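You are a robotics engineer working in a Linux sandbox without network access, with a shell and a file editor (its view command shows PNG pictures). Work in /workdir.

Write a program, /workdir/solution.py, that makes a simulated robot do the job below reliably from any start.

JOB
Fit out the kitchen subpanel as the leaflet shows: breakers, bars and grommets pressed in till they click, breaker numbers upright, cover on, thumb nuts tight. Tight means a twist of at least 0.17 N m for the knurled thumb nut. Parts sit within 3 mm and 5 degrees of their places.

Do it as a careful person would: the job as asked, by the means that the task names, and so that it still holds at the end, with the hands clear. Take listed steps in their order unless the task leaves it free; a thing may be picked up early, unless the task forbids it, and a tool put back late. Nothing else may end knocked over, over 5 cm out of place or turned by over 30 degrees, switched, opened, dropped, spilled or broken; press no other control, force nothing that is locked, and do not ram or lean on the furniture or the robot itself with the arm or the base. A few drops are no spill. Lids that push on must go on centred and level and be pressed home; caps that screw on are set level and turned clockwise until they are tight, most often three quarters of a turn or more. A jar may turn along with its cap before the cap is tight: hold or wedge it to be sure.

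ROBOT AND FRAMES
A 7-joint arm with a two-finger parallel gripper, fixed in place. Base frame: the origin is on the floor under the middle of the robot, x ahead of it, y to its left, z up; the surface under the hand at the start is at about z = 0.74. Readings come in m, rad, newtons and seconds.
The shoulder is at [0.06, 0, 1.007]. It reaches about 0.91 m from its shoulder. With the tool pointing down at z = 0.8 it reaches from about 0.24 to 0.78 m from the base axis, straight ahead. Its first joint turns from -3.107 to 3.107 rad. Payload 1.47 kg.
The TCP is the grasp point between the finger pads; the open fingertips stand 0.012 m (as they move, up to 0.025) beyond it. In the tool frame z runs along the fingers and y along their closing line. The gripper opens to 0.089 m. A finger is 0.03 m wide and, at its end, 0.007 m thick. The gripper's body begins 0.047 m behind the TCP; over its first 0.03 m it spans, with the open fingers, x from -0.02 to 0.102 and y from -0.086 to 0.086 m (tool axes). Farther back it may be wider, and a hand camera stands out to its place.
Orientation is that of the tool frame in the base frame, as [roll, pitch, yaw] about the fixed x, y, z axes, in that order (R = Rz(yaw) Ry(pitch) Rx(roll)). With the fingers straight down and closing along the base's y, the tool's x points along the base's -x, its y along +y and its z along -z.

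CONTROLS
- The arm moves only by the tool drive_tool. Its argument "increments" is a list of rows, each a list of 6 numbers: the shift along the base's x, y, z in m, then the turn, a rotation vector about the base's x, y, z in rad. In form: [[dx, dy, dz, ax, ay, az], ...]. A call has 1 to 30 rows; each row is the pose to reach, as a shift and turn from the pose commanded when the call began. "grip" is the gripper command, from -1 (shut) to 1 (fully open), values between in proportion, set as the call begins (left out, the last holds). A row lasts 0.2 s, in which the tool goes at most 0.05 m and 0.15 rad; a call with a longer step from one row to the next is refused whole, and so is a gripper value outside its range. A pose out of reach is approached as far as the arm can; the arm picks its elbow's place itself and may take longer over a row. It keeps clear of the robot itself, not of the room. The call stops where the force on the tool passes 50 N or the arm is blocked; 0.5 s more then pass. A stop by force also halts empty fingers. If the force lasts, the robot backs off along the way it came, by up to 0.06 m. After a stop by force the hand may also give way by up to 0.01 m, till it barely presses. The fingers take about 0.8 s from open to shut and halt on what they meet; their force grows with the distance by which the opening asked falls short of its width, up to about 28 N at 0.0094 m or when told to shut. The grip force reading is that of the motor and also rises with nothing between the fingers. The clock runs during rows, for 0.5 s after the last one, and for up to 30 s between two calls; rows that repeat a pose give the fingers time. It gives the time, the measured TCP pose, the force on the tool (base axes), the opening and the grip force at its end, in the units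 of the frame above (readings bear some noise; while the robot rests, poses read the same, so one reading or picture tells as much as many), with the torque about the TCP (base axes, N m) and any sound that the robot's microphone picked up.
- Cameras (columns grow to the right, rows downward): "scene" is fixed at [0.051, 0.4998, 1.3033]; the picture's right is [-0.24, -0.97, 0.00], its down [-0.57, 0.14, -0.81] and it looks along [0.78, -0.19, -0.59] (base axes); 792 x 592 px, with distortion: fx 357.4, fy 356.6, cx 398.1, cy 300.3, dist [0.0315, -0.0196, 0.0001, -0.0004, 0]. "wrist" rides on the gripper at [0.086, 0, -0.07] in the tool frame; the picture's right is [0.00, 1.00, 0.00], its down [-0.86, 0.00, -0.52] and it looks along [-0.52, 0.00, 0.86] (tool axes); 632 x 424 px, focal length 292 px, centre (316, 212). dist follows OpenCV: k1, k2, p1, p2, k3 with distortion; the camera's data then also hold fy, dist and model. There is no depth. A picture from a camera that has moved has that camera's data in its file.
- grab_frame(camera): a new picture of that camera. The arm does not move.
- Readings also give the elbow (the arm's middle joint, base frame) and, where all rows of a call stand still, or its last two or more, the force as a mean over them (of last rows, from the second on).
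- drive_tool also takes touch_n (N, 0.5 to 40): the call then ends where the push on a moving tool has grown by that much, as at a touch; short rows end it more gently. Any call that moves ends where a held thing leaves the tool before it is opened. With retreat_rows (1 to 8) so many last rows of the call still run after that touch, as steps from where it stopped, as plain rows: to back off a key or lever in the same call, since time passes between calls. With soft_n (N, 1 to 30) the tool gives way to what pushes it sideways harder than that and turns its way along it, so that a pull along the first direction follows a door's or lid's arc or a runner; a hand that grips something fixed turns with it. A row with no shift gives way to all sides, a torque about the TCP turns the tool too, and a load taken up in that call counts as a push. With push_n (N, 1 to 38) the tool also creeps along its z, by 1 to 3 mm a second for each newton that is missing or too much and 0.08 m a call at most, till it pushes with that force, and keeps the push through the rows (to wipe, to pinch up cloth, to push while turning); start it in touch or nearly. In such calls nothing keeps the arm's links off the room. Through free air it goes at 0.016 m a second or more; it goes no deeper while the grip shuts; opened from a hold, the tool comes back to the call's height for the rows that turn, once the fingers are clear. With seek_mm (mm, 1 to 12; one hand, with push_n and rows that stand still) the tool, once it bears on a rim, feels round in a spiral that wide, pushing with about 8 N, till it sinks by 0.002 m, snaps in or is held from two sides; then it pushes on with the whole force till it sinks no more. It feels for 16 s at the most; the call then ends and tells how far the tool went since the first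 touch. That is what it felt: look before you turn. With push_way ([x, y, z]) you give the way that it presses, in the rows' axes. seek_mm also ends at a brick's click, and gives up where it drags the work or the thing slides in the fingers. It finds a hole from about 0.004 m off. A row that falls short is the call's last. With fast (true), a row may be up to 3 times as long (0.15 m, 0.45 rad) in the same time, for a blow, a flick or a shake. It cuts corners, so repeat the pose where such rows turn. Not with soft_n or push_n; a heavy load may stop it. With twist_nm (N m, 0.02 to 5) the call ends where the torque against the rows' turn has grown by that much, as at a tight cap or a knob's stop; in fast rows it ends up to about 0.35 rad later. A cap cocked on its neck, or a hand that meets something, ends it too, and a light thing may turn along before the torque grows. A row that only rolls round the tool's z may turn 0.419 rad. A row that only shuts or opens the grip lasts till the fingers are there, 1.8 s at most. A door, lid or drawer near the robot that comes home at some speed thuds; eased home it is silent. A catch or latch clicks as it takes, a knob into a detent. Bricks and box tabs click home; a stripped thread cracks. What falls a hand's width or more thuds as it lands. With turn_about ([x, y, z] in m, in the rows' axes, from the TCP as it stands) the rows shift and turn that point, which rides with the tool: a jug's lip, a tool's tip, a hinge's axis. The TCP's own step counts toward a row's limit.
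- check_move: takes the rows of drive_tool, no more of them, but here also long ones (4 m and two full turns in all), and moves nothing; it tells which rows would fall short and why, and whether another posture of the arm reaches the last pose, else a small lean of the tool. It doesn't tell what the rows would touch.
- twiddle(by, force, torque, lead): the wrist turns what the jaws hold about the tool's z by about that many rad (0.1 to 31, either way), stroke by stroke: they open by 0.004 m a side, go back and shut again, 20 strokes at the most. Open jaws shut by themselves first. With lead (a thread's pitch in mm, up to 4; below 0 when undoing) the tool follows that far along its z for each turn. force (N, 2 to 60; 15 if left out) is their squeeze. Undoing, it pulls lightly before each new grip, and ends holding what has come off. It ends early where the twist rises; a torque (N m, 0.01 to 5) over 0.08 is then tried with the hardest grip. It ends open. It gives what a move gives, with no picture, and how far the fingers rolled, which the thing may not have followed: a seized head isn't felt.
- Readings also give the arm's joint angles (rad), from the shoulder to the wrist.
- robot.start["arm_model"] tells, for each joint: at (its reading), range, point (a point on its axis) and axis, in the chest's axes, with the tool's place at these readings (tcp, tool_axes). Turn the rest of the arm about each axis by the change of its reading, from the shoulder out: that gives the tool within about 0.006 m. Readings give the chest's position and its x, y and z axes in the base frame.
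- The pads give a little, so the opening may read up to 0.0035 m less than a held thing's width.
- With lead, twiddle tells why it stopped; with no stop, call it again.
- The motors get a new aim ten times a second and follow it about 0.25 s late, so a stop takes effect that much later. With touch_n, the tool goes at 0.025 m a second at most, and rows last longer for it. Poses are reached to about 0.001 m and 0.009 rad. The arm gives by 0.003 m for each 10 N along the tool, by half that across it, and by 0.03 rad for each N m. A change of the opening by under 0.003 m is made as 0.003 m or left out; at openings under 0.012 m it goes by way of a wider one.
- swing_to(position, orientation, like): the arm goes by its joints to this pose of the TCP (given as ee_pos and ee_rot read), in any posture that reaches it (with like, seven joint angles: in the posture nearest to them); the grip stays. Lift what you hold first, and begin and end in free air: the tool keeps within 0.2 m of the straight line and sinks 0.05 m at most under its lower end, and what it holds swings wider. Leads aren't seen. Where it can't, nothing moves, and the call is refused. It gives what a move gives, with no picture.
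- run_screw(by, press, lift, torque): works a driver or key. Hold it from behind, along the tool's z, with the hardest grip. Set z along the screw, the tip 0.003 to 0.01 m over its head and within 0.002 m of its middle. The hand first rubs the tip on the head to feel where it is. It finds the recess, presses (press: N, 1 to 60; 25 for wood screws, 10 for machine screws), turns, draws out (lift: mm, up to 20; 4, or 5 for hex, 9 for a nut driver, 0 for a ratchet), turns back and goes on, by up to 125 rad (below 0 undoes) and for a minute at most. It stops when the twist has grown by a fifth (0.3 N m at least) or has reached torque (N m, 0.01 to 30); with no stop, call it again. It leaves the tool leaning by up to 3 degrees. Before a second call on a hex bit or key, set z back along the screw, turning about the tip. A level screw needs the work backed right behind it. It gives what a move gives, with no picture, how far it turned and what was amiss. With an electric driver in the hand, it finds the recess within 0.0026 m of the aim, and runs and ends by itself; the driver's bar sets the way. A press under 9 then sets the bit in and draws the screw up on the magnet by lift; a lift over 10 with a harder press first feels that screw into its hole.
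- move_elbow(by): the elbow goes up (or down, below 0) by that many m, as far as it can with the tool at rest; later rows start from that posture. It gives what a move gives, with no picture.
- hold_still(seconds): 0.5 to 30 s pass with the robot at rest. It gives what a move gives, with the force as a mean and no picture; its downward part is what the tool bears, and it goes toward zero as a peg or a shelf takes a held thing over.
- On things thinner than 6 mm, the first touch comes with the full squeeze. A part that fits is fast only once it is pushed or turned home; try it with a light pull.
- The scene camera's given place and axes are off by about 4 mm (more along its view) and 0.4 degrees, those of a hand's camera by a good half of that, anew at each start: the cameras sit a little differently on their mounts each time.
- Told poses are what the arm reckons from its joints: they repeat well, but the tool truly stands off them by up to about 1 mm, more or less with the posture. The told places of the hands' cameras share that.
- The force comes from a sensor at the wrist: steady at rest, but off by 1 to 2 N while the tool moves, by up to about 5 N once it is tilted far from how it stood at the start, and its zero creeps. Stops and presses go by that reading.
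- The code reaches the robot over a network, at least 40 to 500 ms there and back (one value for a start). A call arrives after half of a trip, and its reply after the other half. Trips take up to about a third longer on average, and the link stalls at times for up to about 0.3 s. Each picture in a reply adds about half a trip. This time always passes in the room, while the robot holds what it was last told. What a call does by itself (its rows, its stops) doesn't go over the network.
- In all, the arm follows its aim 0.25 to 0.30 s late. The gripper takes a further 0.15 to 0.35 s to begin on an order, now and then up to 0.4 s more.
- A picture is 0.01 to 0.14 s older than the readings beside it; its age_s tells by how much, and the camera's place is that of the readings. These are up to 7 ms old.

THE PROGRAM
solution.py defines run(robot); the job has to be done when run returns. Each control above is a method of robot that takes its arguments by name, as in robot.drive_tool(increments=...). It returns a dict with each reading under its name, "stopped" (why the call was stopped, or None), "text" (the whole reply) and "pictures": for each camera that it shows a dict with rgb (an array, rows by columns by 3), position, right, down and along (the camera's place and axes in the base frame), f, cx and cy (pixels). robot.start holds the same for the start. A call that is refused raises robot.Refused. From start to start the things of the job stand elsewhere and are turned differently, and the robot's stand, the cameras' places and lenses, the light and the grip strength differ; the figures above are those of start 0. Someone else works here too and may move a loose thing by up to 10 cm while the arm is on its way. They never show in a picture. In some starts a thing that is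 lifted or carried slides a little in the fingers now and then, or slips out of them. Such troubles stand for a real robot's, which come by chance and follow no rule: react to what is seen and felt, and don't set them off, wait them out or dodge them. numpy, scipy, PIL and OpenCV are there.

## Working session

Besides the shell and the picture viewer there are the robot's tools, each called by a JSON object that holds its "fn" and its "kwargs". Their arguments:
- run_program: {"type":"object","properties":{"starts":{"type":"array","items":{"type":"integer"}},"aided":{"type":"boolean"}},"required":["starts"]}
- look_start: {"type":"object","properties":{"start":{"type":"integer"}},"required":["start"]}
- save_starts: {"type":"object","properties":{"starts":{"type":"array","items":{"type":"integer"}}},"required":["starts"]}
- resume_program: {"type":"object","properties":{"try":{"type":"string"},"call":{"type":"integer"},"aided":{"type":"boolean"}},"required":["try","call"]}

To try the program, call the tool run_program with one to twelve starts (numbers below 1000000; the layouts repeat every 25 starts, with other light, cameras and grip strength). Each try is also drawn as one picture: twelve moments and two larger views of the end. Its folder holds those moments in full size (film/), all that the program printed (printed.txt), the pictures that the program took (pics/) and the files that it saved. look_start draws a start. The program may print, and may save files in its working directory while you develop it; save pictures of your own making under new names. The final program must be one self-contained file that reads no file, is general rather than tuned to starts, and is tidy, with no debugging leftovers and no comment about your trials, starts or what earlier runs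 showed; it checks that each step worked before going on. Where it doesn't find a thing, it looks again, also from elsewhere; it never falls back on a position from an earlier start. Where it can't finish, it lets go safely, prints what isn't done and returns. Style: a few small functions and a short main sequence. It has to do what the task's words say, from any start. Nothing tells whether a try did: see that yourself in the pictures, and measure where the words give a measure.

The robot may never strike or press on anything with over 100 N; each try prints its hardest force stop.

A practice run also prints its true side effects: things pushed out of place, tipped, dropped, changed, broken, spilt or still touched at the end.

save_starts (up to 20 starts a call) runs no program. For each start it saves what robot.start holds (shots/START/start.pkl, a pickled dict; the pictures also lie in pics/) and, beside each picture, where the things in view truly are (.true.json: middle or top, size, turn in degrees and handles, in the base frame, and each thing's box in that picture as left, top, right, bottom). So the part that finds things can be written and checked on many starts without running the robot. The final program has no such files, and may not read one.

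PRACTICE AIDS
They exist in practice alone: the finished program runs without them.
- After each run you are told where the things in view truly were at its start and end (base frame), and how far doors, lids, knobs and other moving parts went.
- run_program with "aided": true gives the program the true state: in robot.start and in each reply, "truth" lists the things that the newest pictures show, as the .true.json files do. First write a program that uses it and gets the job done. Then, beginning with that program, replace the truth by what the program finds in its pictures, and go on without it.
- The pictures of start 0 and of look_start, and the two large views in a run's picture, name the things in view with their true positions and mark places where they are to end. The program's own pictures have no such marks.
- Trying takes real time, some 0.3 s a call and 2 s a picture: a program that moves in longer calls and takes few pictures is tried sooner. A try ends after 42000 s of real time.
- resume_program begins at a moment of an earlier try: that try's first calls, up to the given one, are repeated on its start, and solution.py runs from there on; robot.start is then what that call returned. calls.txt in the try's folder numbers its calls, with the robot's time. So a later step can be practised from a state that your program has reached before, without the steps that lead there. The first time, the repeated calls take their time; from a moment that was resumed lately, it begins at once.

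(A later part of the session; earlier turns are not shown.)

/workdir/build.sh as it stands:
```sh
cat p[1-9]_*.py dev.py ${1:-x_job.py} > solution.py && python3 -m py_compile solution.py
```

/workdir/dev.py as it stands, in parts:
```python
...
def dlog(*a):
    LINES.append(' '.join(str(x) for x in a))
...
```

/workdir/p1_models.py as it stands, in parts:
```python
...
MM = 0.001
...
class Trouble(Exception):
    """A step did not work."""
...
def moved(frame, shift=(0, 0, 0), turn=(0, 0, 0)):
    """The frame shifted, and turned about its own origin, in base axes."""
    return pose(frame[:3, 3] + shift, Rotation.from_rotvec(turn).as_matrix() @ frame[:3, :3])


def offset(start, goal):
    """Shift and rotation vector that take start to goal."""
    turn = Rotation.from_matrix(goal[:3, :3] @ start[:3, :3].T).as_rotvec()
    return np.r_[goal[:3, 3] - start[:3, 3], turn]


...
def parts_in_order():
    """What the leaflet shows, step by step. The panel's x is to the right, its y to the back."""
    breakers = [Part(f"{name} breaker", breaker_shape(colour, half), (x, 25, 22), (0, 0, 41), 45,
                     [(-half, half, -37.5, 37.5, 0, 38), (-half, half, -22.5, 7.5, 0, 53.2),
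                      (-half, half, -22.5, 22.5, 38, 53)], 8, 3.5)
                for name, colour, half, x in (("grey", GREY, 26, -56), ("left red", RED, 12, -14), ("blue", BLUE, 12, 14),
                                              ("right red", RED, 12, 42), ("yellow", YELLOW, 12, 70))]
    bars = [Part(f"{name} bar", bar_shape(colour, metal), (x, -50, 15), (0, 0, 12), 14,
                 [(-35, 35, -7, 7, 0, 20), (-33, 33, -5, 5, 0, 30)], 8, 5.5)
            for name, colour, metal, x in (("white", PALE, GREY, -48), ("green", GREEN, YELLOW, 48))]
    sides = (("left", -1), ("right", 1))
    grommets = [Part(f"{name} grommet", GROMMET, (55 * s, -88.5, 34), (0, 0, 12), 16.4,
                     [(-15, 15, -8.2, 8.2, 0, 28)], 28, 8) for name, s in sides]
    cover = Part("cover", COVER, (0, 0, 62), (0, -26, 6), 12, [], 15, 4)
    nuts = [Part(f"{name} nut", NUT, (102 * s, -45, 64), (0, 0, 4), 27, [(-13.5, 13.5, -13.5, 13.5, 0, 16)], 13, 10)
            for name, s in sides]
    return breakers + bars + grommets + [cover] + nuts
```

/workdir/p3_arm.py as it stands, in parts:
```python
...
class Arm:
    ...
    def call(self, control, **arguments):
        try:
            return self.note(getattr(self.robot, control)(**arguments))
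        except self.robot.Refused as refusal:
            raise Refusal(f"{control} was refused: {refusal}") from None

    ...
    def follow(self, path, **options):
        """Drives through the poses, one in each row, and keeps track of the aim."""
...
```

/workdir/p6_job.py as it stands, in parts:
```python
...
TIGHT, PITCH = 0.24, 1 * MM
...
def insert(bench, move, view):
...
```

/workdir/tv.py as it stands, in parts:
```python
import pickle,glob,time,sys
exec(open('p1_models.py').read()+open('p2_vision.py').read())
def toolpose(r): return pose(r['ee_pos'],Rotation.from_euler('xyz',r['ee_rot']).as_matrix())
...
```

```bash
cd /workdir && cat p5_*.py
```

```text
# ---------------------------------------------------------------- choosing grips and places

HOVER, SLACK = 0.08, 13 * MM
LEANS = np.radians([0, 15, -15, 30, -30, 42, -42, 55, -55])
TURNING_LEANS = np.radians([27, 35, 45, 55, 63])
# How far the fingertips may be beside the middle of a block, and beyond it.
HOLDS = np.array([(0, 10), (7, 10), (-7, 10), (0, 2), (12, 2), (-12, 2), (24, 2), (-24, 2)]) * MM


@dataclass
class Move:
    """A grip (the tool's pose in the part's frame), and the joint angles over it and over the goal.
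    The hand comes down along the part's axis `up`."""
    part: Part
    up: np.ndarray
    grip: np.ndarray
    width: float
    cost: float
    start: np.ndarray
    goal: np.ndarray = None
    end: np.ndarray = None
    final: bool = False


def upward(frame):
    """The frame's axes that point more or less up, the steepest first."""
    return [np.eye(3)[k] * np.sign(frame[2, k]) for k in np.argsort(-np.abs(frame[2, :3])) if abs(frame[2, k]) > 0.5]


def grip_poses(tips, closing, back, width):
    """The tool's poses, with its camera on either side, when `back` points from the tips to the wrist."""
    return [pose(tips + back * reach_of_tips(width), np.column_stack([np.cross(back, y), y, -back]))
            for y in (closing, -closing)]


def headroom(shape, grips, width, up):
    """How far the hand's body stays over the surface that the shape rests on."""
    return (apply(grips, hand_shape(width).corners[8:].reshape(-1, 3)) @ up).min(1) - (shape.bounds @ up).min()


def grips_on(block, closing, up, target, width):
    """Grips on a block, with their costs, that lean towards the target or else to either side."""
    turning = up @ target == 0
    across = target if turning else np.cross(closing, up)
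    for lean, (aside, beyond) in itertools.product(*((TURNING_LEANS, HOLDS[:1]) if turning else (LEANS, HOLDS))):
        back = np.cos(lean) * up + np.sin(lean) * across
        tips = block.mean(0) - beyond * back + aside * across
        for floor in (up, target):
            lowest = tips @ floor - 15 * MM * abs(np.cross(closing, back) @ floor)
            tips = tips + floor * max(0, (block @ floor).min() + 2.5 * MM - lowest)
        if turning or abs((tips - block.mean(0)) @ across) < np.ptp(block, axis=0) @ np.abs(across) / 2 - MM:
            for grip in grip_poses(tips, closing, back, width):
                yield grip, 0.0 if turning else abs(lean) + 40 * (abs(aside) + 10 * MM - beyond)


def grips_for(part, up, target):
    """(width, grips, costs) for taking the part from one axis up to another, or the same one.
    A small part may be taken askew, since the pads turn it their way."""
    skews = np.radians([0, 15, -15, 30, -30, 45] if part.shape.size < 0.05 and up @ target else [0])
    for (rank, block), axis, skew in itertools.product(enumerate(part.handles), np.eye(3), skews):
        closing = Rotation.from_rotvec(up * skew).apply(axis)
        width = (block[1] - block[0]) @ (axis if part.shape is NUT else np.abs(closing))
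        if axis @ up or axis @ target or width > 0.078:
            continue
        grips, costs = map(np.array, zip(*grips_on(block, closing, up, target, width)))
        room = np.minimum(*(headroom(part.shape, grips, width, side) for side in (up, target)))
        fits = clearance(hand_shape(width + MM), grips, [(part.shape, np.eye(4))])[0] > 0.4 * MM
        keep = (fits | (part.shape is NUT)) & (room > 8 * MM)
        if keep.any():
            costs += 0.3 * rank + 0.02 / room + 2 * abs(skew) * (part.shape is not NUT)
            yield width, grips[keep], costs[keep]


def next_up(up):
    """The axis to turn upward next, on the way to standing upright."""
    return Y if up[2] < 0 else Z


def onward_grips(part, up):
    """The grips that fit an upright part, or turn any other one."""
    if up[2] > 0:
        grips = np.array(grip_poses(part.tips, Y, Z, part.width))
        return [(part.width, part.shape.twins @ grips[0] if part.shape is NUT else grips, 0)]
    return list(grips_for(part, up, next_up(up)))


def rate(bench, tools, width, others, margin, way=Z):
    """For tool poses: their cost (infinite if out of reach or not clear) and the joint angles over them.
    With no width, the fingers stay shut."""
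    wider, widest = (min(width + SLACK, WIDEST), WIDEST) if width else (0, 0)
    raised, gaps = pose(HOVER * way) @ tools, np.full(len(tools), 30 * MM)
    for opening, height in ((wider, 0), (width, 0), (wider, 0.02), (wider, 0.045), (widest, HOVER)):
        if (free := gaps > margin).any():
            gaps[free] = np.minimum(gaps[free], clearance(hand_shape(opening), pose(height * way) @ tools[free], others).min(0))
    costs, joints = np.full(len(tools), np.inf), np.zeros((len(tools), 7))
    free = np.flatnonzero(gaps > margin)
    if len(free):
        low, reached = bench.arm.solve(tools[free])
        joints[free], also = bench.arm.solve(raised[free], low)
        good = reached & also & (np.abs(joints[free] - low).max(1) < 0.6)
        good &= bench.arm.gaps(low, [], others + [(LOW_LAYER, bench.panel)]).min(0) > 10 * MM
        strain = np.maximum(0.35 - np.minimum(low - bench.arm.limits[:, 0], bench.arm.limits[:, 1] - low), 0).sum(1)
        strain += 3 * np.maximum(0.7 - low[:, 3], 0) + 0.4 * np.abs(low[:, 4])
        strain += sum(1.5 * (np.abs(joints[free] - shunned).max(1) < 0.2) for shunned in bench.shunned)
        costs[free] = np.where(good, strain + 0.012 / (gaps[free] + MM), np.inf)
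    return costs, joints


def ease(bench, frames, grips, others, margin):
    """For poses of a part, the cost of the best of the grips on it."""
    costs = np.full(len(frames), np.inf)
    for width, poses, extra in grips if len(frames) else ():
        rates = rate(bench, (frames[:, None] @ poses).reshape(-1, 4, 4), width, others, margin)[0]
        costs = np.minimum(costs, (rates.reshape(len(frames), -1) + extra).min(1))
    return costs


def pickings(bench, part, up, grips, margin):
    """The best few ways to take the part by one of the grips."""
    moves, others = [], bench.obstacles(part) + [(BENCH_TOP, moved(bench.panel, (0.5 * MM - margin) * Z))] * int(part.astray)
    for width, poses, extra in grips:
        costs, joints = rate(bench, part.frame @ poses, width, others, margin, part.frame[:3, :3] @ up)
        costs += extra + 0.15 * np.abs(joints - bench.arm.joints).max(1)
        moves += [Move(part, up, grip, width, cost, start)
                  for grip, cost, start in zip(poses, costs, joints) if cost < np.inf]
    return sorted(moves, key=lambda move: move.cost)[:4]


def free_spots(bench, others):
    """A few places on the bench that are roomy and within easy reach."""
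    xs = np.r_[np.arange(-0.5, -0.43, 0.02), np.arange(-0.3, 0.43, 0.02)]
    places = apply(bench.panel, grid(xs, np.arange(-0.09, 0.25, 0.02), [0]))
    room = np.full(len(places), 0.1)
    for shape, frame in others:
        apart = np.abs(apply(inverse(frame), places + 10 * MM * Z)[:, None] - shape.centres) - shape.halves
        room = np.minimum(room, norm(np.maximum(apart, 0)).min(1))
    distance = norm((places - bench.arm.points[0])[:, :2])
    merit, spots = room - 0.3 * np.maximum(np.abs(distance - 0.5) - 0.08, 0), []
    for _ in range(6):
        spots.append(places[merit.argmax()])
        merit[norm(places - spots[-1]) < 0.06] = -1
    return spots


def find_spot(bench, move, up):
    """Gives the move a goal on the bench, with that axis up, from which the part can be taken on."""
    part, others, margin = move.part, bench.obstacles(move.part), 8 * MM
    goals = np.array([part.shape.resting(up, place, yaw) for place in free_spots(bench, others)
                      for yaw in np.arange(12) * np.pi / 6])
    costs, joints = rate(bench, goals @ move.grip, move.width, others, margin)
    costs[clearance(part.shape, goals, others).min(0) < 2 * margin] = np.inf
    costs += 0.15 * np.abs(joints - move.start).max(1) + norm(goals[:, :3, 3] - part.middle)
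    best = np.argsort(costs)[:min(16, np.isfinite(costs).sum())]
    onward = ease(bench, goals[best], onward_grips(part, up), others, margin)
    if np.isfinite(onward).any():
        k = best[np.argmin(costs[best] + onward)]
        move.goal, move.end = goals[k], joints[k]
        return move


def find_seat(bench, move):
    """Gives the move its goal in the panel."""
    goals = bench.panel @ move.part.seat @ move.part.shape.twins
    tools = goals @ move.grip
    joints, good = bench.arm.solve(pose(HOVER * Z) @ tools)
    costs = np.abs(joints[:, 6]) + 0.1 * np.abs(joints - move.start).max(1) + 99 * ~good
    if good.any():
        move.goal, move.end, move.final = goals[costs.argmin()], joints[costs.argmin()], True
        return move


def plan_shift(bench, part, margin=2 * MM):
    """A move that puts the part, about as it lies, on a better spot."""
    for up in upward(part.frame):
        for move in pickings(bench, part, up, grips_for(part, up, up), margin):
            if find_spot(bench, move, up):
                return move


def plan_onward(bench, part, margin):
    """A move that turns the part upright, or that takes an upright one into the panel."""
    up = upward(part.frame)[0]
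    for move in pickings(bench, part, up, onward_grips(part, up), margin):
        if find_seat(bench, move) if up[2] > 0 else find_spot(bench, move, next_up(up)):
            return move


def plan(bench, part):
    """The part's next move, with as much room round the fingers as can be had."""
    for margin in (6 * MM, 3 * MM, 1 * MM):
        onward = not (part.astray and len(part.handles)) and plan_onward(bench, part, margin)
        if move := onward or plan_shift(bench, part, margin / 2):
            return move


def plan_room(bench, part):
    """A move that takes a loose neighbour away from the part."""
    others = [other for other in bench.loose_parts() if other is not part and not other.lost]
    for other in sorted(others, key=lambda other: norm(other.middle - part.middle)):
        if norm(other.middle - part.middle) < 0.12 and (move := plan_shift(bench, other)):
            return move
    raise Trouble("there is no way to take it")


def pushing_poses(part, way):
    """Tool poses, with their costs, in which the shut fingertips stand low behind the part."""
    corners = apply(part.frame, part.shape.corners).reshape(-1, 3)
    options = grid(np.arange(4) * np.pi / 2, np.radians([0, 20, 35, 50]), np.arange(8) * np.pi / 4, [12 * MM, 24 * MM, 36 * MM])
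    tools = np.array([pose(turn=lean * pose(turn=Z * side)[:3, 0]) @ pointing_down(np.arctan2(way[1], way[0]) + roll, 0)
                      for roll, lean, side, _ in options])
    tips = part.middle + (((corners - part.middle) @ way).min() - options[:, 3:]) * way
    tools[:, :3, 3] = tips - reach_of_tips(0) * tools[:, :3, 2]
    tools[:, 2, 3] += corners[:, 2].min() + 3 * MM - apply(tools, hand_shape(0).corners.reshape(-1, 3))[..., 2].min(1)
    return tools, options[:, 1] + np.abs(np.cos(options[:, 0])) / 2, options[:, 3] - 10 * MM


def plan_push(bench, part):
    """(joint angles, tool pose, stroke) to push a part that cannot be taken to where it can, or None."""
    others, up = bench.obstacles(part), upward(part.frame)[0]
    strokes = np.array([length * pose(turn=Z * angle)[:3, 0] for length, angle in grid([0.03, 0.06], np.arange(12) * np.pi / 6)])
    slid = np.array([[moved(part.frame, share * stroke + MM * Z) for stroke in strokes] for share in (0.3, 0.6, 1)])
    clear = (clearance(part.shape, slid.reshape(-1, 4, 4), others).min(0).reshape(3, -1) > 0).all(0)
    clear &= apply(inverse(bench.panel), part.middle + strokes)[:, 1] > -0.13
    costs = ease(bench, slid[2, clear], list(grips_for(part, up, up))[::3], others, 3 * MM)
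    for stroke in strokes[clear][np.argsort(costs)][:np.isfinite(costs).sum()]:
        way = stroke / norm(stroke)
        tools, costs, idle = pushing_poses(part, way)
        strokes, ends = stroke + idle[:, None] * way, tools.copy()
        ends[:, :3, 3] += strokes
        start, joints = rate(bench, tools, 0, bench.obstacles(), 2 * MM)
        costs += start + rate(bench, ends, 0, others, 2 * MM)[0]
        if np.isfinite(costs).any():
            return joints[costs.argmin()], tools[costs.argmin()], strokes[costs.argmin()]
```

```bash
cd /workdir && cat p6_*.py dev.py x_job.py
```

```text
# ---------------------------------------------------------------- handling parts

TIGHT, PITCH = 0.24, 1 * MM
# Shifts (x, y) to try, one after the other, when a part lands on the rim of its place.
NUDGES = MM * np.array([(0, 0), (0.8, 0), (-0.8, 0), (1.6, 0), (-1.6, 0), (0.4, 1.5), (-0.4, -1.5),
                        (2.4, 0), (-2.4, 0), (-1.2, 1.5), (1.2, -1.5), (1.2, 1.5), (-1.2, -1.5),
                        (-0.4, 0), (0.4, 0), (-2, 0), (2, 0), (0, 3), (0, -3)])


def sight(bench, part):
    """Fixes the part's pose from close by."""
    view, others, shape = bench.snap(), bench.things(part), part.shape
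    if part.astray:
        score, frame = confirm([view], shape, part.frame, others, floating(MM, 0.03))
        score += 0.1
    else:
        score, frame = confirm([view], shape, part.frame, others)
        fresh = recognise(view, shape, bench.level(part, part.middle), 0.015, others)
        score, frame = best_of([(score + 0.03, frame), fresh])
    dlog('   sight score', round(score, 2))
    if score < FAINT:
        part.lost = True
        raise Trouble("it is not where it was")
    part.frame = fit([view], shape, frame, floating(2 * MM, 0.02), others)[1] if shape is COVER else frame


def approach(bench, move, planner):
    """Brings the open hand over the part, looks, and gives the move to make from there."""
    for _ in range(3):
        bench.travel(move.start)
        bench.arm.jaws(WIDEST)
        sight(bench, move.part)
        move = planner(bench, move.part)
        if not move:
            raise Trouble("there is no room for the fingers")
        if np.abs(move.start - bench.arm.joints).max() < 0.15:
            return move
    bench.travel(move.start)
    return move


def pick(bench, move):
    arm, part = bench.arm, move.part
    left = arm.lower(part.frame @ move.grip, 6, up=part.frame[:3, :3] @ move.up, grip=grip_value(move.width + SLACK))
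    if left > (6 if part.astray else 3) * MM:
        raise Trouble("something is in the way of the fingers")
    arm.jaws(0)
    if not arm.holding or not (part.astray or 0.6 * move.width - 2 * MM < arm.opening < move.width + 5 * MM):
        part.lost = True
        raise Trouble("the grip missed")
    bench.held, bench.grip = part, move.grip
    arm.rise(HOVER + 0.01)
    check_hold(bench)


def check_hold(bench):
    if not bench.arm.holding:
        bench.held.lost, bench.held = True, None
        raise Trouble("it slipped out of the fingers")


def gauge(bench):
    """Fixes how the part sits in the fingers, and gives the view."""
    view, shape = bench.snap(), bench.held.shape
    tool = view.told @ inverse(CAMERA)
    frame, axes = tool @ inverse(bench.grip), np.kron(np.eye(2), tool[:3, :3])
    if shape is NUT:
        axes *= [1, 1, 0.3, 0, 0, 0]
    firm = fit([view], shape, frame, axes * [1.2 * MM, 0.5 * MM, 0.8 * MM, 0.003, 0.012, 0.005])
    score, slid = fit([view], shape, frame, axes * [3 * MM, 0.5 * MM, 4 * MM, 0.003, 0.09, 0.005])
    dlog('   gauge', round(firm[0], 2), (offset(inverse(bench.grip), inverse(tool) @ firm[1]) * 1e3).round(1), round(score, 2), (offset(inverse(bench.grip), inverse(tool) @ slid) * 1e3).round(1))
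    bench.grip = inverse(best_of([firm, (score - 0.04, slid)])[1]) @ tool
    return view


def carry(bench, move):
    """Takes the part over its goal, and gives the view from there."""
    bench.travel(move.end)
    bench.arm.follow([bench.arm.aim])
    check_hold(bench)
    return gauge(bench)


def let_go(bench, frame, slack):
    """Opens the fingers on a part that rests at the frame, and draws them clear."""
    bench.held.frame, bench.held.astray, bench.held = frame, False, None
    bench.arm.jaws(bench.arm.opening + slack)
    bench.arm.rise(HOVER)


def set_down(bench, frame):
    """Stands the held part on the bench. Unless it meets the bench as expected, it has to be found anew."""
    part = bench.held
    left = bench.arm.lower(moved(frame @ bench.grip, -10 * MM * Z), 3, 16 * MM)
    check_hold(bench)
    part.lost = part.astray or abs(left - 10 * MM) > 4 * MM
    let_go(bench, frame, SLACK)


def enter(bench, seat):
    """Lowers the held part into its place, feeling round if it lands on the rim. Gives the tool's pose for the seat."""
    arm, part = bench.arm, bench.held
    pace = MM if part.shape is COVER else 2 * MM
    for x, y in NUDGES:
        goal = seat @ pose((x, y, 0)) @ bench.grip
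        left = arm.lower(moved(goal, -2 * MM * Z), 3, part.entry + 6 * MM, pace) - 2 * MM
        dlog('   left', round(left * 1e3, 1))
        check_hold(bench)
        if left < part.depth:
            return goal
        arm.rise(4 * MM)
    raise Trouble("it does not go into its place")


def press_home(arm):
    """Pushes down till the part clicks, aiming a little inward since the arm springs outward."""
    inward = np.r_[(arm.points[0] - arm.tool[:3, 3])[:2], 0]
    for force in (22, 32, 40):
        if "snap" not in arm.sounds:
            arm.follow(steps(arm.aim, moved(arm.aim, 0.036 * (0.15 * inward / norm(inward) - Z)), 1.5 * MM), touch_n=force)
    if "snap" not in arm.sounds:
        raise Trouble("it did not click")


def tighten(bench, goal):
    """Screws the held nut down its stud, with the hand set true over it after every two turns."""
    arm = bench.arm
    height = arm.lower(moved(goal, -2 * MM * Z), 6, 0.03, MM) - 2 * MM
    for _ in range(7):
        reply = arm.call("twiddle", by=4 * np.pi, force=20, torque=TIGHT, lead=PITCH / MM)
        arm.aim = arm.tool
        height -= PITCH * float(reply["fingers rolled"]) / (2 * np.pi)
        dlog('   height', round(height * 1e3, 1), (offset(goal, arm.tool) * 1e3).round(1), repr(reply["text"]) if reply["stopped"] else '')
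        if reply["stopped"]:
            return
        roll = offset(goal, arm.tool)[5]
        arm.follow([moved(goal, max(height, 0) * Z, roll * Z)] * 2)
    raise Trouble("it does not come tight")


def insert(bench, move, view):
    arm, part = bench.arm, bench.held
    others = bench.things()[1:] + [(part.shape, arm.tool @ inverse(bench.grip))]
    score, panel = fit([view], PANEL, bench.panel, np.diag([0.7 * MM, 0.7 * MM, 0.4 * MM, 0.001, 0.001, 0.002]), others)
    dlog('   panel off', round(score, 2), (offset(bench.panel, panel) * 1e3).round(1))
    seat, arm.sounds = panel @ inverse(bench.panel) @ move.goal, ""
    if part.shape is NUT:
        tighten(bench, enter(bench, seat))
    elif part.shape is COVER:
        goal = enter(bench, seat)
        arm.lower(moved(goal, -6 * MM * Z), 10, 0.03, MM)
    else:
        enter(bench, seat)
        press_home(arm)
    dlog('   seated', (offset(seat @ bench.grip, arm.tool) * 1e3).round(1))
    let_go(bench, move.goal, 7 * MM)
    part.fitted = True


def back_off(bench, move):
    """Draws the hand clear after a failed move, and puts back what it still holds."""
    arm = bench.arm
    if not bench.held and arm.opening > 5 * MM and move.part.lost:
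        arm.jaws(arm.opening + SLACK)
    arm.rise(HOVER)
    if bench.held:
        check_hold(bench)
        bench.travel(move.start)
        set_down(bench, move.part.frame)


def handle(bench, move):
    """Takes a part and fits it or sets it down."""
    dlog('MOVE', move.part.name, round(move.width * 1e3), round(move.cost, 1), move.final, 'tilt', round(np.degrees(np.arcsin((move.part.frame @ move.grip)[2, 0]))), 'astray' * int(move.part.astray))
    try:
        pick(bench, move)
        view = carry(bench, move)
        if move.final:
            insert(bench, move, view)
        else:
            set_down(bench, move.goal)
    except Trouble:
        bench.shunned += [move.start, move.end]
        back_off(bench, move)
        raise


def push(bench, part, start, tool, stroke):
    """Slides the part along with the shut fingers."""
    arm = bench.arm
    dlog('PUSH', part.name, stroke.round(3))
    arm.jaws(0)
    bench.travel(start)
    part.lost = True
    if arm.lower(tool, 4) < 3 * MM:
        arm.follow(steps(tool, moved(tool, stroke), 5 * MM), touch_n=10)
    arm.rise(HOVER)


def advance(bench, part):
    """Does one thing that brings the part nearer to being fitted."""
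    if move := plan(bench, part):
        handle(bench, approach(bench, move, plan))
    elif stroke := plan_push(bench, part):
        push(bench, part, *stroke)
    else:
        handle(bench, approach(bench, plan_room(bench, part), plan_shift))


def install(bench, part):
    bench.shunned, doubtful = [], False
    for _ in range(14):
        try:
            if part.lost or doubtful:
                bench.find(part)
            doubtful = False
            advance(bench, part)
        except Trouble as trouble:
            print(f"{part.name}: {trouble}")
            dlog('TROUBLE', part.name, trouble)
            doubtful = True
        if part.fitted:
            return bench.record_panel()
        if bench.held:
            break
    raise Trouble(f"the {part.name} could not be fitted")


# ---- DEV ONLY
import pickle, time as _time
KN={'stopped','text','clock','ee_pos','ee_rot','force','moment','width','finger_force','joint angles','elbow',"joints allow a turn about the tool's z of",'chest position','chest axes','truth','pictures','taken','stops so far','mean force'}
LOG=[]; LINES=[]; KEYS=set()
def dlog(*a):
    LINES.append(' '.join(str(x) for x in a))
class Spy:
    def __init__(s,r): s.r=r; s.start=r.start; s.Refused=r.Refused; s.n=0; s.last=r.start
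    def __getattr__(s,name):
        def call(**k):
            s.n+=1
            a={x:(np.round(np.array(y[-1])*1e3,1).tolist(),len(y)) if x=='increments' else np.round(y,2).tolist() for x,y in k.items() if x not in('orientation','position','camera')}
            try: R=getattr(s.r,name)(**k)
            except s.Refused as e: dlog(s.n,name,a,k.get('position'),'REFUSED',e); raise
            if name=='grab_frame':
                dlog(s.n,'pic'); LOG.append(('pic',s.n,{x:y for x,y in R['pictures'][k['camera']].items() if x!='rgb'},{x:s.last[x] for x in('ee_pos','ee_rot','width')},R.get('truth')))
            else:
                s.last=R; ex=[l for l in R['text'].split('\n') if l.split(':')[0] not in KN and l.strip() and l!=R['stopped']]
                dq=round(float(np.abs(np.array(R['joint angles'])-k['like']).max()),2) if 'like' in k else ''
                dlog(s.n,name,a,'t',R['clock'],R['ee_pos'],'F',R['force'],'M',R['moment'],'w',R['width'],R['finger_force'],dq,R['stopped'] or '',[e for e in ex if not e.startswith('stopped in')] or '')
            return R
        return call
def _trace(cls,name,show):
    f=cls[name] if isinstance(cls,dict) else getattr(cls,name)
    def g(*a,**k):
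        t=_time.process_time(); r=f(*a,**k); x=show(a,r)
        if x: dlog(f'   [{name} {_time.process_time()-t:.1f}s]',x)
        return r
    cls.__setitem__(name,g) if isinstance(cls,dict) else setattr(cls,name,g)
def _fr(f): return None if f is None else ((f[:3,3]*1e3).round(1).tolist(),Rotation.from_matrix(f[:3,:3]).as_euler('zxy',degrees=True).round(1).tolist())
_trace(Bench,'search',lambda a,r:(a[1].name,_fr(None if a[1].lost else inverse(a[0].panel)@a[1].frame)))
_trace(globals(),'calibrate',lambda a,r:(_fr(r[0]),(offset(np.eye(4),r[1])*1e3).round(2).tolist()))
_trace(globals(),'recognise',lambda a,r:f'{r[0]:.2f}' if r[0]>.4 else '')
_trace(Arm,'route',lambda a,r:'detour' if len(r)>1 else '')
def _finish():
    open('log.txt','w').write('\n'.join(LINES)+'\n'); pickle.dump(LOG,open('log.pkl','wb'))
_trace(globals(),'sight',lambda a,r:(a[1].name,_fr(inverse(a[0].panel)@a[1].frame)))
def _state(b,tag='state'): LOG.append((tag,b.panel,b.mount,b.leaflet,[p.frame for p in b.parts],b.robot.n,b.held and b.parts.index(b.held),b.grip))
_trace(globals(),'gauge',lambda a,r:_state(a[0],'gauge'))
_trace(globals(),'pick',lambda a,r:_state(a[0],'pick'))
def run(robot):
    b=Bench(Spy(robot))
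    try:
        b.get_bearings(); _state(b)
        for p in b.parts:
            try: install(b,p)
            except Trouble as t: print(t)
            _finish()
        print('NOT DONE',[p.name for p in b.parts if not p.fitted])
    finally:
        _finish()
```

```bash
cd /workdir && for f in lib.py lg.py sv.py pr.py tr.py td.py tq.py ts.py tp.py; do echo "### $f"; cat $f; done; ls runs; nproc; free -g
```

```text
### lib.py
import pickle,glob,time,sys,json,os
exec(''.join(open(f).read() for f in sorted(glob.glob('p[1-9]_*.py'))))
class Fake:
    class Refused(Exception): pass
    def __init__(s,st): s.start=st
def start_of(s): return pickle.load(open(f'shots/{s%25}/start.pkl','rb'))
def truth(s):
    T={}
    for f in glob.glob(f'shots/{s%25}/pics/*.true.json'):
        J=json.load(open(f))
        for t in (J if isinstance(J,list) else J['things']): T[t['name'],tuple(t['centre'])]=t
    return list(T.values())
def toolpose(r): return pose(r['ee_pos'],Rotation.from_euler('xyz',r['ee_rot']).as_matrix())
def run_views(d,mount=np.eye(4),only=None):
    L=pickle.load(open(d+'/log.pkl','rb')); F=sorted(glob.glob(d+'/pics/*_wrist.png'))[1:]; V={}
    P=[l for l in L if l[0]=='pic']
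    tint=tones(np.float32(cv2.imread(F[0])[:,:,::-1]))[1][1:]
    for l,f in zip(P,F[-len(P):] if len(F)>len(P) else F):
        if only is not None and l[1] not in only: continue
        p=dict(l[2]); p['rgb']=cv2.imread(f)[:,:,::-1]; V[l[1]]=View(p,mount,(hand_shape(l[3]['width']),toolpose(l[3])),tint)
    return V,L
def bgr(v,k=1,g=.8): return cv2.resize(np.uint8(255*(v.rgb/255)**g)[:,:,::-1],None,fx=k,fy=k,interpolation=cv2.INTER_CUBIC)
def draw(im,v,shape,frame,others=(),k=1,col=(0,255,0)):
    for p in visible_edges(v,shape,frame,others)[1]: cv2.circle(im,tuple(np.int32(((p+.5)*k-.5)*8)),4,col,-1,shift=3)
def sheet(o,n=10,f='v/a.png'):
    o=o+[o[0]*0]*(-len(o)%n); cv2.imwrite(f,np.vstack([np.hstack(o[i:i+n]) for i in range(0,len(o),n)]))
def crop(v,sh,fr,txt,c,size=190,oth=(),dr=True):
    px=v.project(np.array(c)); r=int(sh.size*.62*v.focal/((c-v.eye)@v.camera[:3,2]))+3; k=size/(2*r)
    M=np.array([[k,0,size/2-k*px[0]],[0,k,size/2-k*px[1]]]); im=cv2.warpAffine(bgr(v,g=.7),M,(size,size),flags=cv2.INTER_CUBIC)
    if fr is not None and dr:
        for p in visible_edges(v,sh,fr,oth)[1]: cv2.circle(im,tuple(np.int32((M@np.r_[p,1])*8)),5,(0,255,0),-1,shift=3)
    cv2.putText(im,txt,(2,12),0,.42,(0,0,0),3);cv2.putText(im,txt,(2,12),0,.42,(255,255,255),1); return im
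def key(p): return {'left':p.name.split()[1] if ' ' in p.name else '','right':p.name.split()[-1 if 'red' not in p.name else 1] if ' ' in p.name else ''}.get(p.name.split()[0],p.name.split()[0]).replace('nut','thumb').replace('cover','panel cover')
### lg.py
import sys,re,glob
d=glob.glob('runs/'+sys.argv[1])[0]; a,b=int(sys.argv[2]),int(sys.argv[3]); brief=len(sys.argv)>4; n=0
for l in open(d+'/log.txt'):
    m=re.match(r'(\d+) ',l)
    if m: n=int(m.group(1))
    if not a<=n<=b or '[recognise' in l or '[route' in l: continue
    if brief and m and not re.search('stopped in|REFUSED|sound|click|thud|twiddle',l): continue
    l=re.sub(r"'increments': |'like': \[[^]]*\]|drive_tool |\['mean force: [^']*'\]|'mean force: [^']*',? ?",'',l.rstrip())
    l=l.replace('([0.0, 0.0, 0.0, 0.0, 0.0, 0.0], 1)','').replace('the force on the tool changed by as much as was asked','TOUCH').replace('; the commanded pose is now the measured one','')
    l=re.sub(r"(\d\.\d{4})\d+",r"\1",l); l=re.sub(r"; the commanded pose (now lies|is)[^\[]*",' ',l); l=l.replace(', ',',').replace('swing_to {}','sw')
    l=re.sub(r'\["stopped in row \d+: TOUCH $','',l); l=re.sub(r",?'stopped in row[^']*'",'',l)
    if brief: l=re.sub(r' M \[[^]]*\]','',l)
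    print(l[:420])
### sv.py
from lib import *
o=[]
for a in sys.argv[1:]:
    d,i=a.split(':'); ids=[int(k) for k in i.split(',')]; V,L=run_views(glob.glob(f'runs/{d}')[0],only=ids)
    for k in ids:
        im=bgr(V[k],g=.7); cv2.putText(im,str(k),(5,20),0,.6,(0,255,0),2); o.append(im)
sheet(o,3)
### pr.py
import sys,re,glob
# list presses: per insertion one line
for d in sorted(glob.glob('runs/'+sys.argv[1]+'*')):
    print(d); cur=None; out=[]; seen={}
    for l in open(d+'/log.txt'):
        if l.startswith('MOVE'):
            if cur and len(cur)>1: out.append(cur)
            cur=[' '.join(l.split()[1:3])]
        elif l.startswith('   left'): cur.append('L'+l.split()[1])
        elif l.startswith('   seated'): cur.append('seated'+re.sub(r'\s+',' ',l[9:].strip()))
        elif re.search(r"'touch_n': (25|40|[34]\d)\b|push_n",l):
            m=re.search(r"^(\d+) .*'(?:touch|push)_n': (\d+).* t [\d.]+ \[(.*?)\] F \[(.*?)\]",l)
            cur.append(f"#{m.group(1)} {m.group(2)}N z{float(m.group(3).split(',')[2])*1e3:.1f} F({m.group(4).replace(' ','')})"+('T' if 'stopped' in l else '')+(' SNAP' if 'snap' in l else ''))
        elif 'snap' in l and cur: cur.append('SNAP@'+l.split()[0])
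    if cur and len(cur)>1: out.append(cur)
    for c in out:
        seen[c[0]]=seen.get(c[0],0)+1
        if seen[c[0]]<=int(sys.argv[2]) if len(sys.argv)>2 else 9: print('  ',' '.join(c)[:250])
### tr.py
import sys,pickle,glob,numpy as np
# truth of things whose name has the word, per picture, only when changed
d=glob.glob('runs/'+sys.argv[1])[0]; L=pickle.load(open(d+'/log.pkl','rb')); a,b=int(sys.argv[3]),int(sys.argv[4]); seen=set()
for e in L:
    if e[0]=='pic' and a<=e[1]<=b:
        for t in e[4] or []:
            k=(t['name'],tuple(t['centre']),t['yaw'],t['tilt'],tuple(t['foot_top_z']))
            if sys.argv[2] in t['name'] and k not in seen: seen.add(k); print(e[1],*k)
### td.py
from lib import *
import lib
def bench_at(run,n):
    d=glob.glob('runs/'+run)[0]; s=int(d.split('start')[1]); L=pickle.load(open(d+'/log.pkl','rb'))
    st=[l for l in L if l[0]!='pic' and l[5]<=n][-1]
    b=Bench(Fake(start_of(s))); b.panel,b.mount,b.leaflet=st[1:4]
    for p,f in zip(b.parts,st[4]):
        p.frame,p.lost=f,f is None
        p.fitted=f is not None and norm(f[:3,3]-(b.panel@p.seat)[:3,3])<.003
    return b,d
if __name__=='__main__':
    b,d=bench_at(sys.argv[1],int(sys.argv[3].split(',')[0])); part=b.parts[int(sys.argv[2])]; part.lost=True
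    ids=[int(x) for x in sys.argv[3].split(',')]; V,_=run_views(d,b.mount,ids); o=[]
    _r=recognise
    def rec(view,shape,place,*a,**k):
        r=_r(view,shape,place,*a,**k); print('   seed',(apply(inverse(b.panel),place[None])[0]*1e3).round(),round(r[0],2),None if r[1] is None else ((inverse(b.panel)@r[1])[:3,3]*1e3).round()); return r
    lib.recognise=rec
    for i in ids:
        print(i); part.lost=True; b.search(part,[V[i]]); im=bgr(V[i])
        if not part.lost: draw(im,V[i],part.shape,part.frame)
        o+=[im,cv2.cvtColor(np.uint8(127+127*V[i].maps[...,part.shape.key]),cv2.COLOR_GRAY2BGR)]
    sheet(o,2)
### tq.py
from td import *
b,d=bench_at(sys.argv[1],int(sys.argv[3])); part=b.parts[int(sys.argv[2])]
if len(sys.argv)>4:
    x,y,yaw=map(float,sys.argv[4].split(',')); part.frame=part.shape.resting(-Z,b.on_table(x,y),yaw)
loc=inverse(b.panel); print('part',((loc@part.frame)[:3,3]*1e3).round(),'r',norm((part.middle-b.arm.points[0])[:2]),'leaflet',((loc@b.leaflet)[:3,3]*1e3).round(), 'up',upward(part.frame)[0])
up=upward(part.frame)[0]
for name,G in (('onward',onward_grips(part,up)),('shift',grips_for(part,up,up))):
  for width,poses,extra in G:
    tools=part.frame@poses; oth=b.obstacles(part); hand=hand_shape(min(width+SLACK,WIDEST))
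    g=np.min([clearance(sh,pose(h*Z)@tools,oth) for sh,h in ((hand,0),(hand,.045),(hand_shape(WIDEST),HOVER))],0)
    low,r=b.arm.solve(tools); hi,r2=b.arm.solve(pose(HOVER*Z)@tools,low)
    print(name,round(width*1e3),len(poses),'reach',(r&r2).sum(),'gap of those',(g.min(0)[r&r2]*1e3).round(),'by',set(g.argmin(0)[r&r2]),len(oth))
t=time.time()
try: m=plan(b,part); print(m and (m.part.name,m.width,m.cost)); t=time.time(); r=plan_push(b,part); print(r and (r[1].round(2),(inverse(b.panel)[:3,:3]@r[2]).round(3)))
except Trouble as e: print(e)
print(time.time()-t)
### ts.py
from lib import *
S=pickle.load(open('v/states.pkl','rb')) if os.path.exists('v/states.pkl') else {}
for d in sys.argv[1:]:
    s=int(d.split('start')[1]); V,L=run_views(d); _,panel,mount,leaf,frames,*_=[l for l in L if l[0]=='state'][0]; T=truth(s)
    b=Bench(Fake(start_of(s))); b.panel,b.mount=panel,mount; vs=list(V.values())[:7]
    for v in vs: v.mount(mount)
    t=time.time(); b.find_leaflet(vs[0])
    sc={}; allsc={}
    import lib; _r=lib.recognise
    for p in sorted(b.parts,key=lambda p:(p.shape.key in (GREY,PALE),-p.shape.size)):
        got=[]
        def recognise(*a,**k):
            r=_r(*a,**k); got.append(r[0]); return r
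        lib.recognise=recognise; b.search(p,vs); sc[p.name]=max(got,default=0); allsc[p.name]=got
    lib.recognise=_r; o=[]
    for p in b.parts:
        c=[np.array(x['centre']) for x in T if key(p) in x['name']]
        e='MISS' if p.frame is None else f'{min([norm(p.middle-x) for x in c],default=np.nan)*1e3:.0f}'
        o.append(f"{p.name[:2]}{p.name.split()[-1][:3]}:{sc[p.name]:.2f}/{e}")
    lf=[x for x in T if 'subpanel leaf' in x['name']]
    le='' if not lf or b.leaflet is None else (np.round((b.leaflet[:2,3]+.0965*b.leaflet[:2,1]/norm(b.leaflet[:2,1])-lf[0]['centre'][:2])*1e3),round(np.degrees(np.arctan2(b.leaflet[1,0],b.leaflet[0,0]))-lf[0]['yaw']))
    print(s,f'{time.time()-t:.0f}s',round(panel[2,3],4),*o,le)
    S[s%25]=(panel,b.leaflet,[p.frame for p in b.parts])
pickle.dump(S,open('v/states.pkl','wb'))
### tp.py
from lib import *
S=pickle.load(open('v/states.pkl','rb'))
for s in map(int,sys.argv[1:]):
    panel,leaf,fr=S[s]; b=Bench(Fake(start_of(s))); b.panel,b.leaflet=panel,leaf
    for p,f in zip(b.parts,fr): p.frame=f; p.lost=f is None
    o=[]; t0=time.time(); n=0
    for p in b.parts:
        if p.frame is None: continue
        txt=p.name[:2]+p.name.split()[-1][:2]+':'
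        for k in range(4):
            n+=1
            try: m=plan(b,p)
            except Trouble: m=None
            if m is None: txt+='FAIL'; p.frame=b.panel@p.seat; break
            T=p.frame@m.grip; lean=np.degrees(np.arccos(np.clip(-T[2,2],-1,1)))*np.sign(T[2,0]+1e-6)
            g=inverse(b.panel)@m.goal
            txt+=f"[{m.width*1e3:.0f} {lean:.0f} c{m.cost:.1f}"+('' if m.final else f" {g[0,3]:.2f},{g[1,3]:.2f}")+']'
            m.part.frame=m.goal
            if m.final: p.fitted=True; break
        o.append(txt)
    print(s,f'{time.time()-t0:.0f}s',n,' '.join(o))
003_start0
004_start0
005_start2
006_start0
007_start0
008_start1
008_start10
008_start3
008_start6
009_start0
009_start4
010_start0
010_start1
010_start11
010_start12
010_start13
010_start14
010_start2
010_start4
010_start5
010_start7
010_start8
010_start9
011_start1
012_start10
012_start15
012_start3
012_start6
013_start10
013_start15
013_start16
013_start17
014_start18
014_start19
014_start20
014_start21
014_start22
014_start23
2
               total        used        free      shared  buff/cache   available
Mem:               3           0           3           0           0           3
Swap:              0           0           0
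```

```bash
cd /workdir && grep -h "twiddle" runs/014_start23/log.txt | head -8 | cut -c1-600; grep -h "height" runs/014_start23/log.txt | head -8 | cut -c1-1200; cat x_nut.py
```

```text
412 twiddle {'by': 12.57, 'force': 20, 'torque': 0.24, 'lead': 1.0} t 825.7 [0.3943, 0.3573, 0.8382] F [0.2, 0.1, 0.4] M [-0.01, 0.05, -0.01] w 0.0381 0.0   ['fingers rolled: 12.566', 'strokes: 5']
414 twiddle {'by': 12.57, 'force': 20, 'torque': 0.24, 'lead': 1.0} t 877.7 [0.3945, 0.3576, 0.8357] F [0.6, 0.1, 0.6] M [-0.01, 0.11, -0.02] w 0.0381 0.1   ['fingers rolled: 12.566', 'strokes: 5']
416 twiddle {'by': 12.57, 'force': 20, 'torque': 0.24, 'lead': 1.0} t 929.5 [0.3947, 0.3579, 0.8343] F [0.2, 0.1, 0.6] M [-0.02, 0.04, -0.02] w 0.0381 0.1   ['fingers rolled: 12.566', 'strokes: 5']
418 twiddle {'by': 12.57, 'force': 20, 'torque': 0.24, 'lead': 1.0} t 942.5 [0.3941, 0.3575, 0.8357] F [0.5, 0.1, 0.6] M [-0.01, 0.08, -0.02] w 0.0381 0.1  the twist at the wrist rose to the torque asked for ['fingers rolled: 0.017', 'strokes: 2']
432 twiddle {'by': 12.57, 'force': 20, 'torque': 0.24, 'lead': 1.0} t 1023.1 [0.3949, 0.1536, 0.84] F [0.1, 0.2, 0.7] M [-0.04, 0.02, -0.02] w 0.0388 0.1   ['fingers rolled: 12.566', 'strokes: 6']
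434 twiddle {'by': 12.57, 'force': 20, 'torque': 0.24, 'lead': 1.0} t 1076.1 [0.3947, 0.1535, 0.8365] F [0.6, 0.3, 0.6] M [-0.04, 0.09, -0.02] w 0.0393 0.1   ['fingers rolled: 12.566', 'strokes: 6']
436 twiddle {'by': 12.57, 'force': 20, 'torque': 0.24, 'lead': 1.0} t 1136.5 [0.3948, 0.1538, 0.835] F [0.5, 0.4, 0.7] M [-0.05, 0.07, -0.02] w 0.0381 0.1  the twist at the wrist rose to the torque asked for ['fingers rolled: 12.217', 'strokes: 7']
   height 5.7 [ 1.1000e+00 -4.0000e-01  4.7000e+00  1.5300e+01  4.8000e+00  3.1393e+03] 
   height 3.7 [ 1.3000e+00 -1.0000e-01  2.2000e+00  1.3300e+01  7.7000e+00  3.1383e+03] 
   height 1.7 [ 1.5000e+00  2.0000e-01  8.0000e-01  6.6000e+00 -1.0100e+01  3.1393e+03] 
   height 1.7 [ 9.0000e-01 -2.0000e-01  2.2000e+00 -4.0000e+00 -3.0000e-01  3.1123e+03] 'clock: 942.5\nee_pos: [0.3941, 0.3575, 0.8357]\nee_rot: [3.142, 0.0, -2.121]\nforce: [0.5, 0.1, 0.6]\nmean force: [0.39, 0.25, 0.66]\nmoment: [-0.01, 0.08, -0.02]\nwidth: 0.0381\nfinger_force: 0.1\njoint angles: [1.353, 0.286, -0.55, 2.136, 0.213, 0.771, 2.787]\nelbow: [0.1138, 0.1169, 1.275]\nchest position: [0.0001, -0.0, 1.0069]\nchest axes: [[1.0, 0.0, 0.0], [0.0, 1.0, 0.0], [0.0, 0.0, 1.0]]\nfingers rolled: 0.017\nstrokes: 2\nstopped: the twist at the wrist rose to the torque asked for'
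   height 5.8 [ 1.1  0.3  6.5  5.8  2.4 -1.9] 
   height 3.8 [  0.9   0.2   3.    7.9  -3.3 -15.9] 
   height 1.9 [  1.    0.5   1.5  10.5 -13.3  21.1] 'clock: 1136.5\nee_pos: [0.3948, 0.1538, 0.835]\nee_rot: [-3.14, -0.019, 0.548]\nforce: [0.5, 0.4, 0.7]\nmean force: [0.47, 0.31, 0.61]\nmoment: [-0.05, 0.07, -0.02]\nwidth: 0.0381\nfinger_force: 0.1\njoint angles: [0.248, -0.12, 0.183, 2.604, 0.044, 0.641, -0.154]\nelbow: [0.073, 0.0128, 1.3038]\nchest position: [0.0001, -0.0, 1.0069]\nchest axes: [[1.0, 0.0, 0.0], [0.0, 1.0, 0.0], [0.0, 0.0, 1.0]]\nfingers rolled: 12.217\nstrokes: 7\nstopped: the twist at the wrist rose to the torque asked for'
def tighten(bench,seat):
    arm=bench.arm; goal=enter(bench,seat,0.02); bench.snap()
    def rep(): dlog('   at',(offset(seat@bench.grip,arm.tool)*1e3).round(1),'j7',arm.joints[6])
    if 'left' in bench.held.name:
        arm.lower(moved(goal,-2*MM*Z),6,.03,MM); rep()
        for i in range(4):
            r=arm.call('twiddle',by=7.0,force=20,torque=0.22,lead=1.0); arm.aim=arm.tool; rep(); bench.snap()
            if r['stopped']: break
    else:
        for i in range(14):
            room=2.8-arm.joints[6]; n=int(room/.2)+1
            rows=[moved(arm.aim,turn=arm.aim[:3,2]*a) for a in np.linspace(0,room,n+1)[1:]]
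            a0=arm.aim; r=arm.follow(rows,push_n=3,twist_nm=0.2); rep()
            if r['stopped']: break
            arm.aim=moved(arm.aim,Z*(arm.tool[2,3]-arm.aim[2,3]))
            arm.jaws(0.04); bench.snap(); room=-2.8-arm.joints[6]; n=int(-room/.4)+1
            arm.follow([moved(arm.aim,turn=arm.aim[:3,2]*a) for a in np.linspace(0,room,n+1)[1:]]); arm.jaws(0); rep()
            if arm.opening<.02: break
def run(robot):
    b=Bench(Spy(robot))
    try:
        b.get_bearings(); _state(b)
        for p in b.parts[9:]:
            install(b,p); _finish()
        b.look(b.on_table(0,-.04,.06),.2,0,np.pi/2)
    finally:
        _finish()
```

View /workdir/start0/pics/000_scene.png

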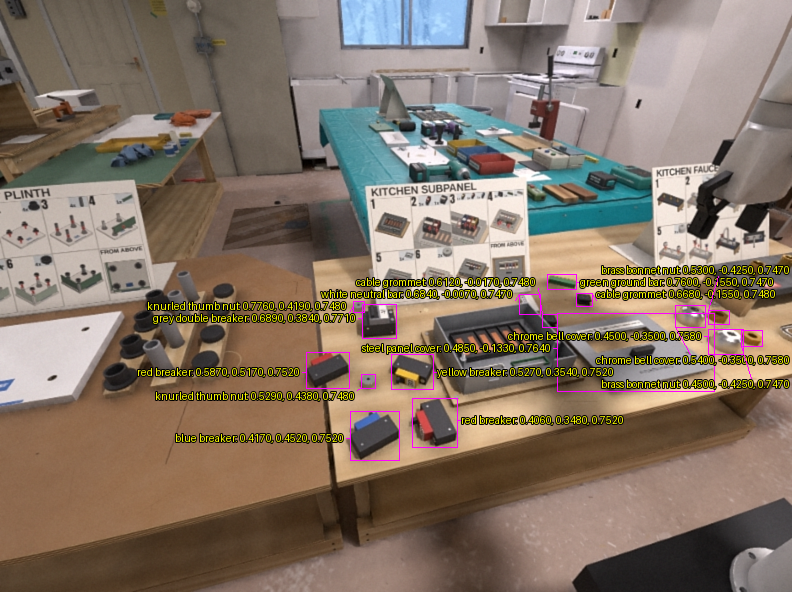

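```bash
cd /workdir && python3 - <<'E'
import re
s=open('p1_models.py').read()
s=s.replace("[(-13.5, 13.5, -13.5, 13.5, 0, 16)], 13, 10)","[(-13.5, 13.5, -13.5, 13.5, 0, 16)], 13, 11)")
s=s.replace("""    under `depth`. To move it about they take one of the blocks `handles`. A part is `astray` if it does not lie flat on the bench.\"\"\"""","""    under `depth`. To move it about they take one of the blocks `handles`. A part is `astray` if it
    does not lie flat on the bench.\"\"\"""")
open('p1_models.py','w').write(s)
s=open('p6_job.py').read()
old=s[s.index("    for _ in range(7):\n        reply = arm.call(\"twiddle\""):s.index("def insert(")]
new='''    for _ in range(8):
        reply = arm.call("twiddle", by=4 * np.pi, force=20, torque=TIGHT, lead=PITCH / MM)
        arm.aim = arm.tool
        height -= PITCH * float(reply.get("fingers rolled", 0)) / (2 * np.pi)
        dlog('   height', round(height * 1e3, 1), (offset(goal, arm.tool) * 1e3).round(1), reply["stopped"] or '')
        if "twist" in (reply["stopped"] or "") and height < 5 * MM:
            return
        roll = offset(goal, arm.tool)[5]
        arm.follow([moved(goal, max(height, 0) * Z, roll * Z)] * 2)
    raise Trouble("it does not come tight")


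'''
s=s.replace(old,new)
open('p6_job.py','w').write(s)
E
sed -i "s/(25|40|\[34\]\\\\d)/(22|25|40|[34]\\\\d)/" pr.py; grep -n "touch_n" pr.py | head -3
sed -i "s/b.search(p,vs); sc/b.search(p,vs); sc/" ts.py
sh build.sh && time python3 ts.py runs/014_start18 runs/014_start20 runs/014_start22
```

```text
11:        elif re.search(r"'touch_n': (22|25|40|[34]\d)\b|push_n",l):
18 11s 0.7397 grbre:0.73/1 lebre:0.73/1 blbre:0.75/2 ribre:0.67/1 yebre:0.65/1 whbar:0.71/1 grbar:0.70/1 legro:0.69/0 rigro:0.71/1 cocov:0.76/1 lenut:0.69/1 rinut:0.66/2 
20 6s 0.7404 grbre:0.79/2 lebre:0.79/1 blbre:0.71/1 ribre:0.78/0 yebre:0.71/2 whbar:0.69/1 grbar:0.79/0 legro:0.74/1 rigro:0.79/1 cocov:0.81/0 lenut:0.79/1 rinut:0.80/1 
22 8s 0.7401 grbre:0.75/0 lebre:0.73/1 blbre:0.71/1 ribre:0.71/1 yebre:0.56/1 whbar:0.73/1 grbar:0.48/MISS legro:0.77/0 rigro:0.73/1 cocov:0.76/1 lenut:0.67/1 rinut:0.72/1 (array([-11.,  13.]), 0)
real	0m43.952s
user	0m47.965s
sys	0m3.848s
```

```bash
cd /workdir && time python3 td.py 014_start22 1 66,72
```

```text
66
   seed [-364.   44.    0.] 0.46 [-362.   37.    0.]
   seed [-300.   -0.    0.] 0.08 [-348.    0.   12.]
72
   seed [-364.   48.    0.] 0.5 [-363.   36.    0.]
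   seed [-300.    4.    0.] 0.07 [-349.   -0.   12.]
real	0m2.772s
user	0m3.444s
sys	0m0.092s
```

View /workdir/v/a.png

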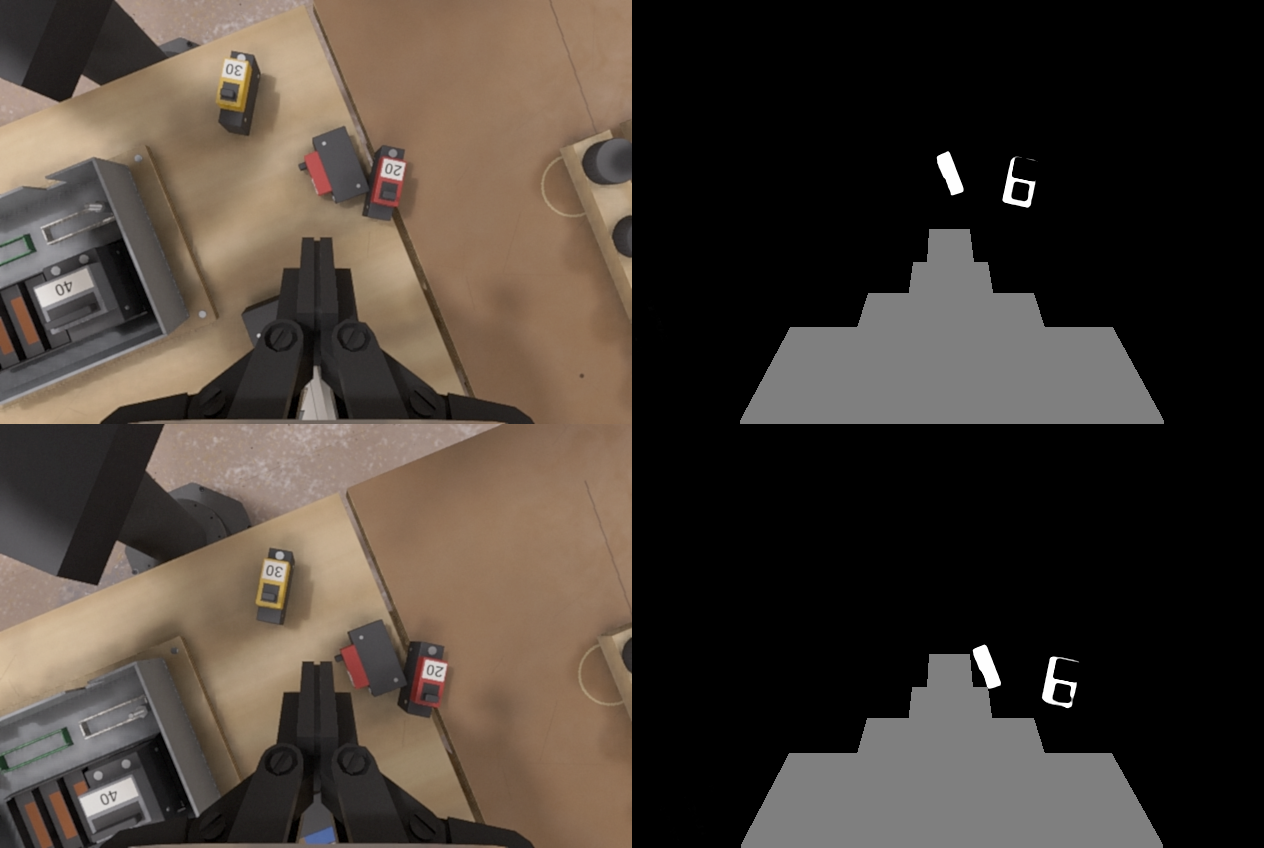

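```bash
cd /workdir && python3 tr.py 014_start22 red 40 80; python3 tr.py 014_start22 green 1 80
```

```text
43 red breaker (0.209, 0.528, 0.752) -89.0 90 (0.74, 0.764)
43 red breaker (0.112, 0.581, 0.752) 140.0 90 (0.74, 0.764)
51 red breaker (-0.074, 0.64, 0.852) 0.0 1 (0.821, 0.884)
59 red breaker (-0.073, 0.64, 0.771) 0.0 0 (0.74, 0.802)
66 red breaker (0.111, 0.633, 0.771) -79.0 0 (0.74, 0.802)
66 red breaker (0.117, 0.574, 0.752) 134.0 90 (0.74, 0.764)
3 green ground bar (0.631, 0.171, 0.755) -45.0 0 (0.74, 0.77)
```

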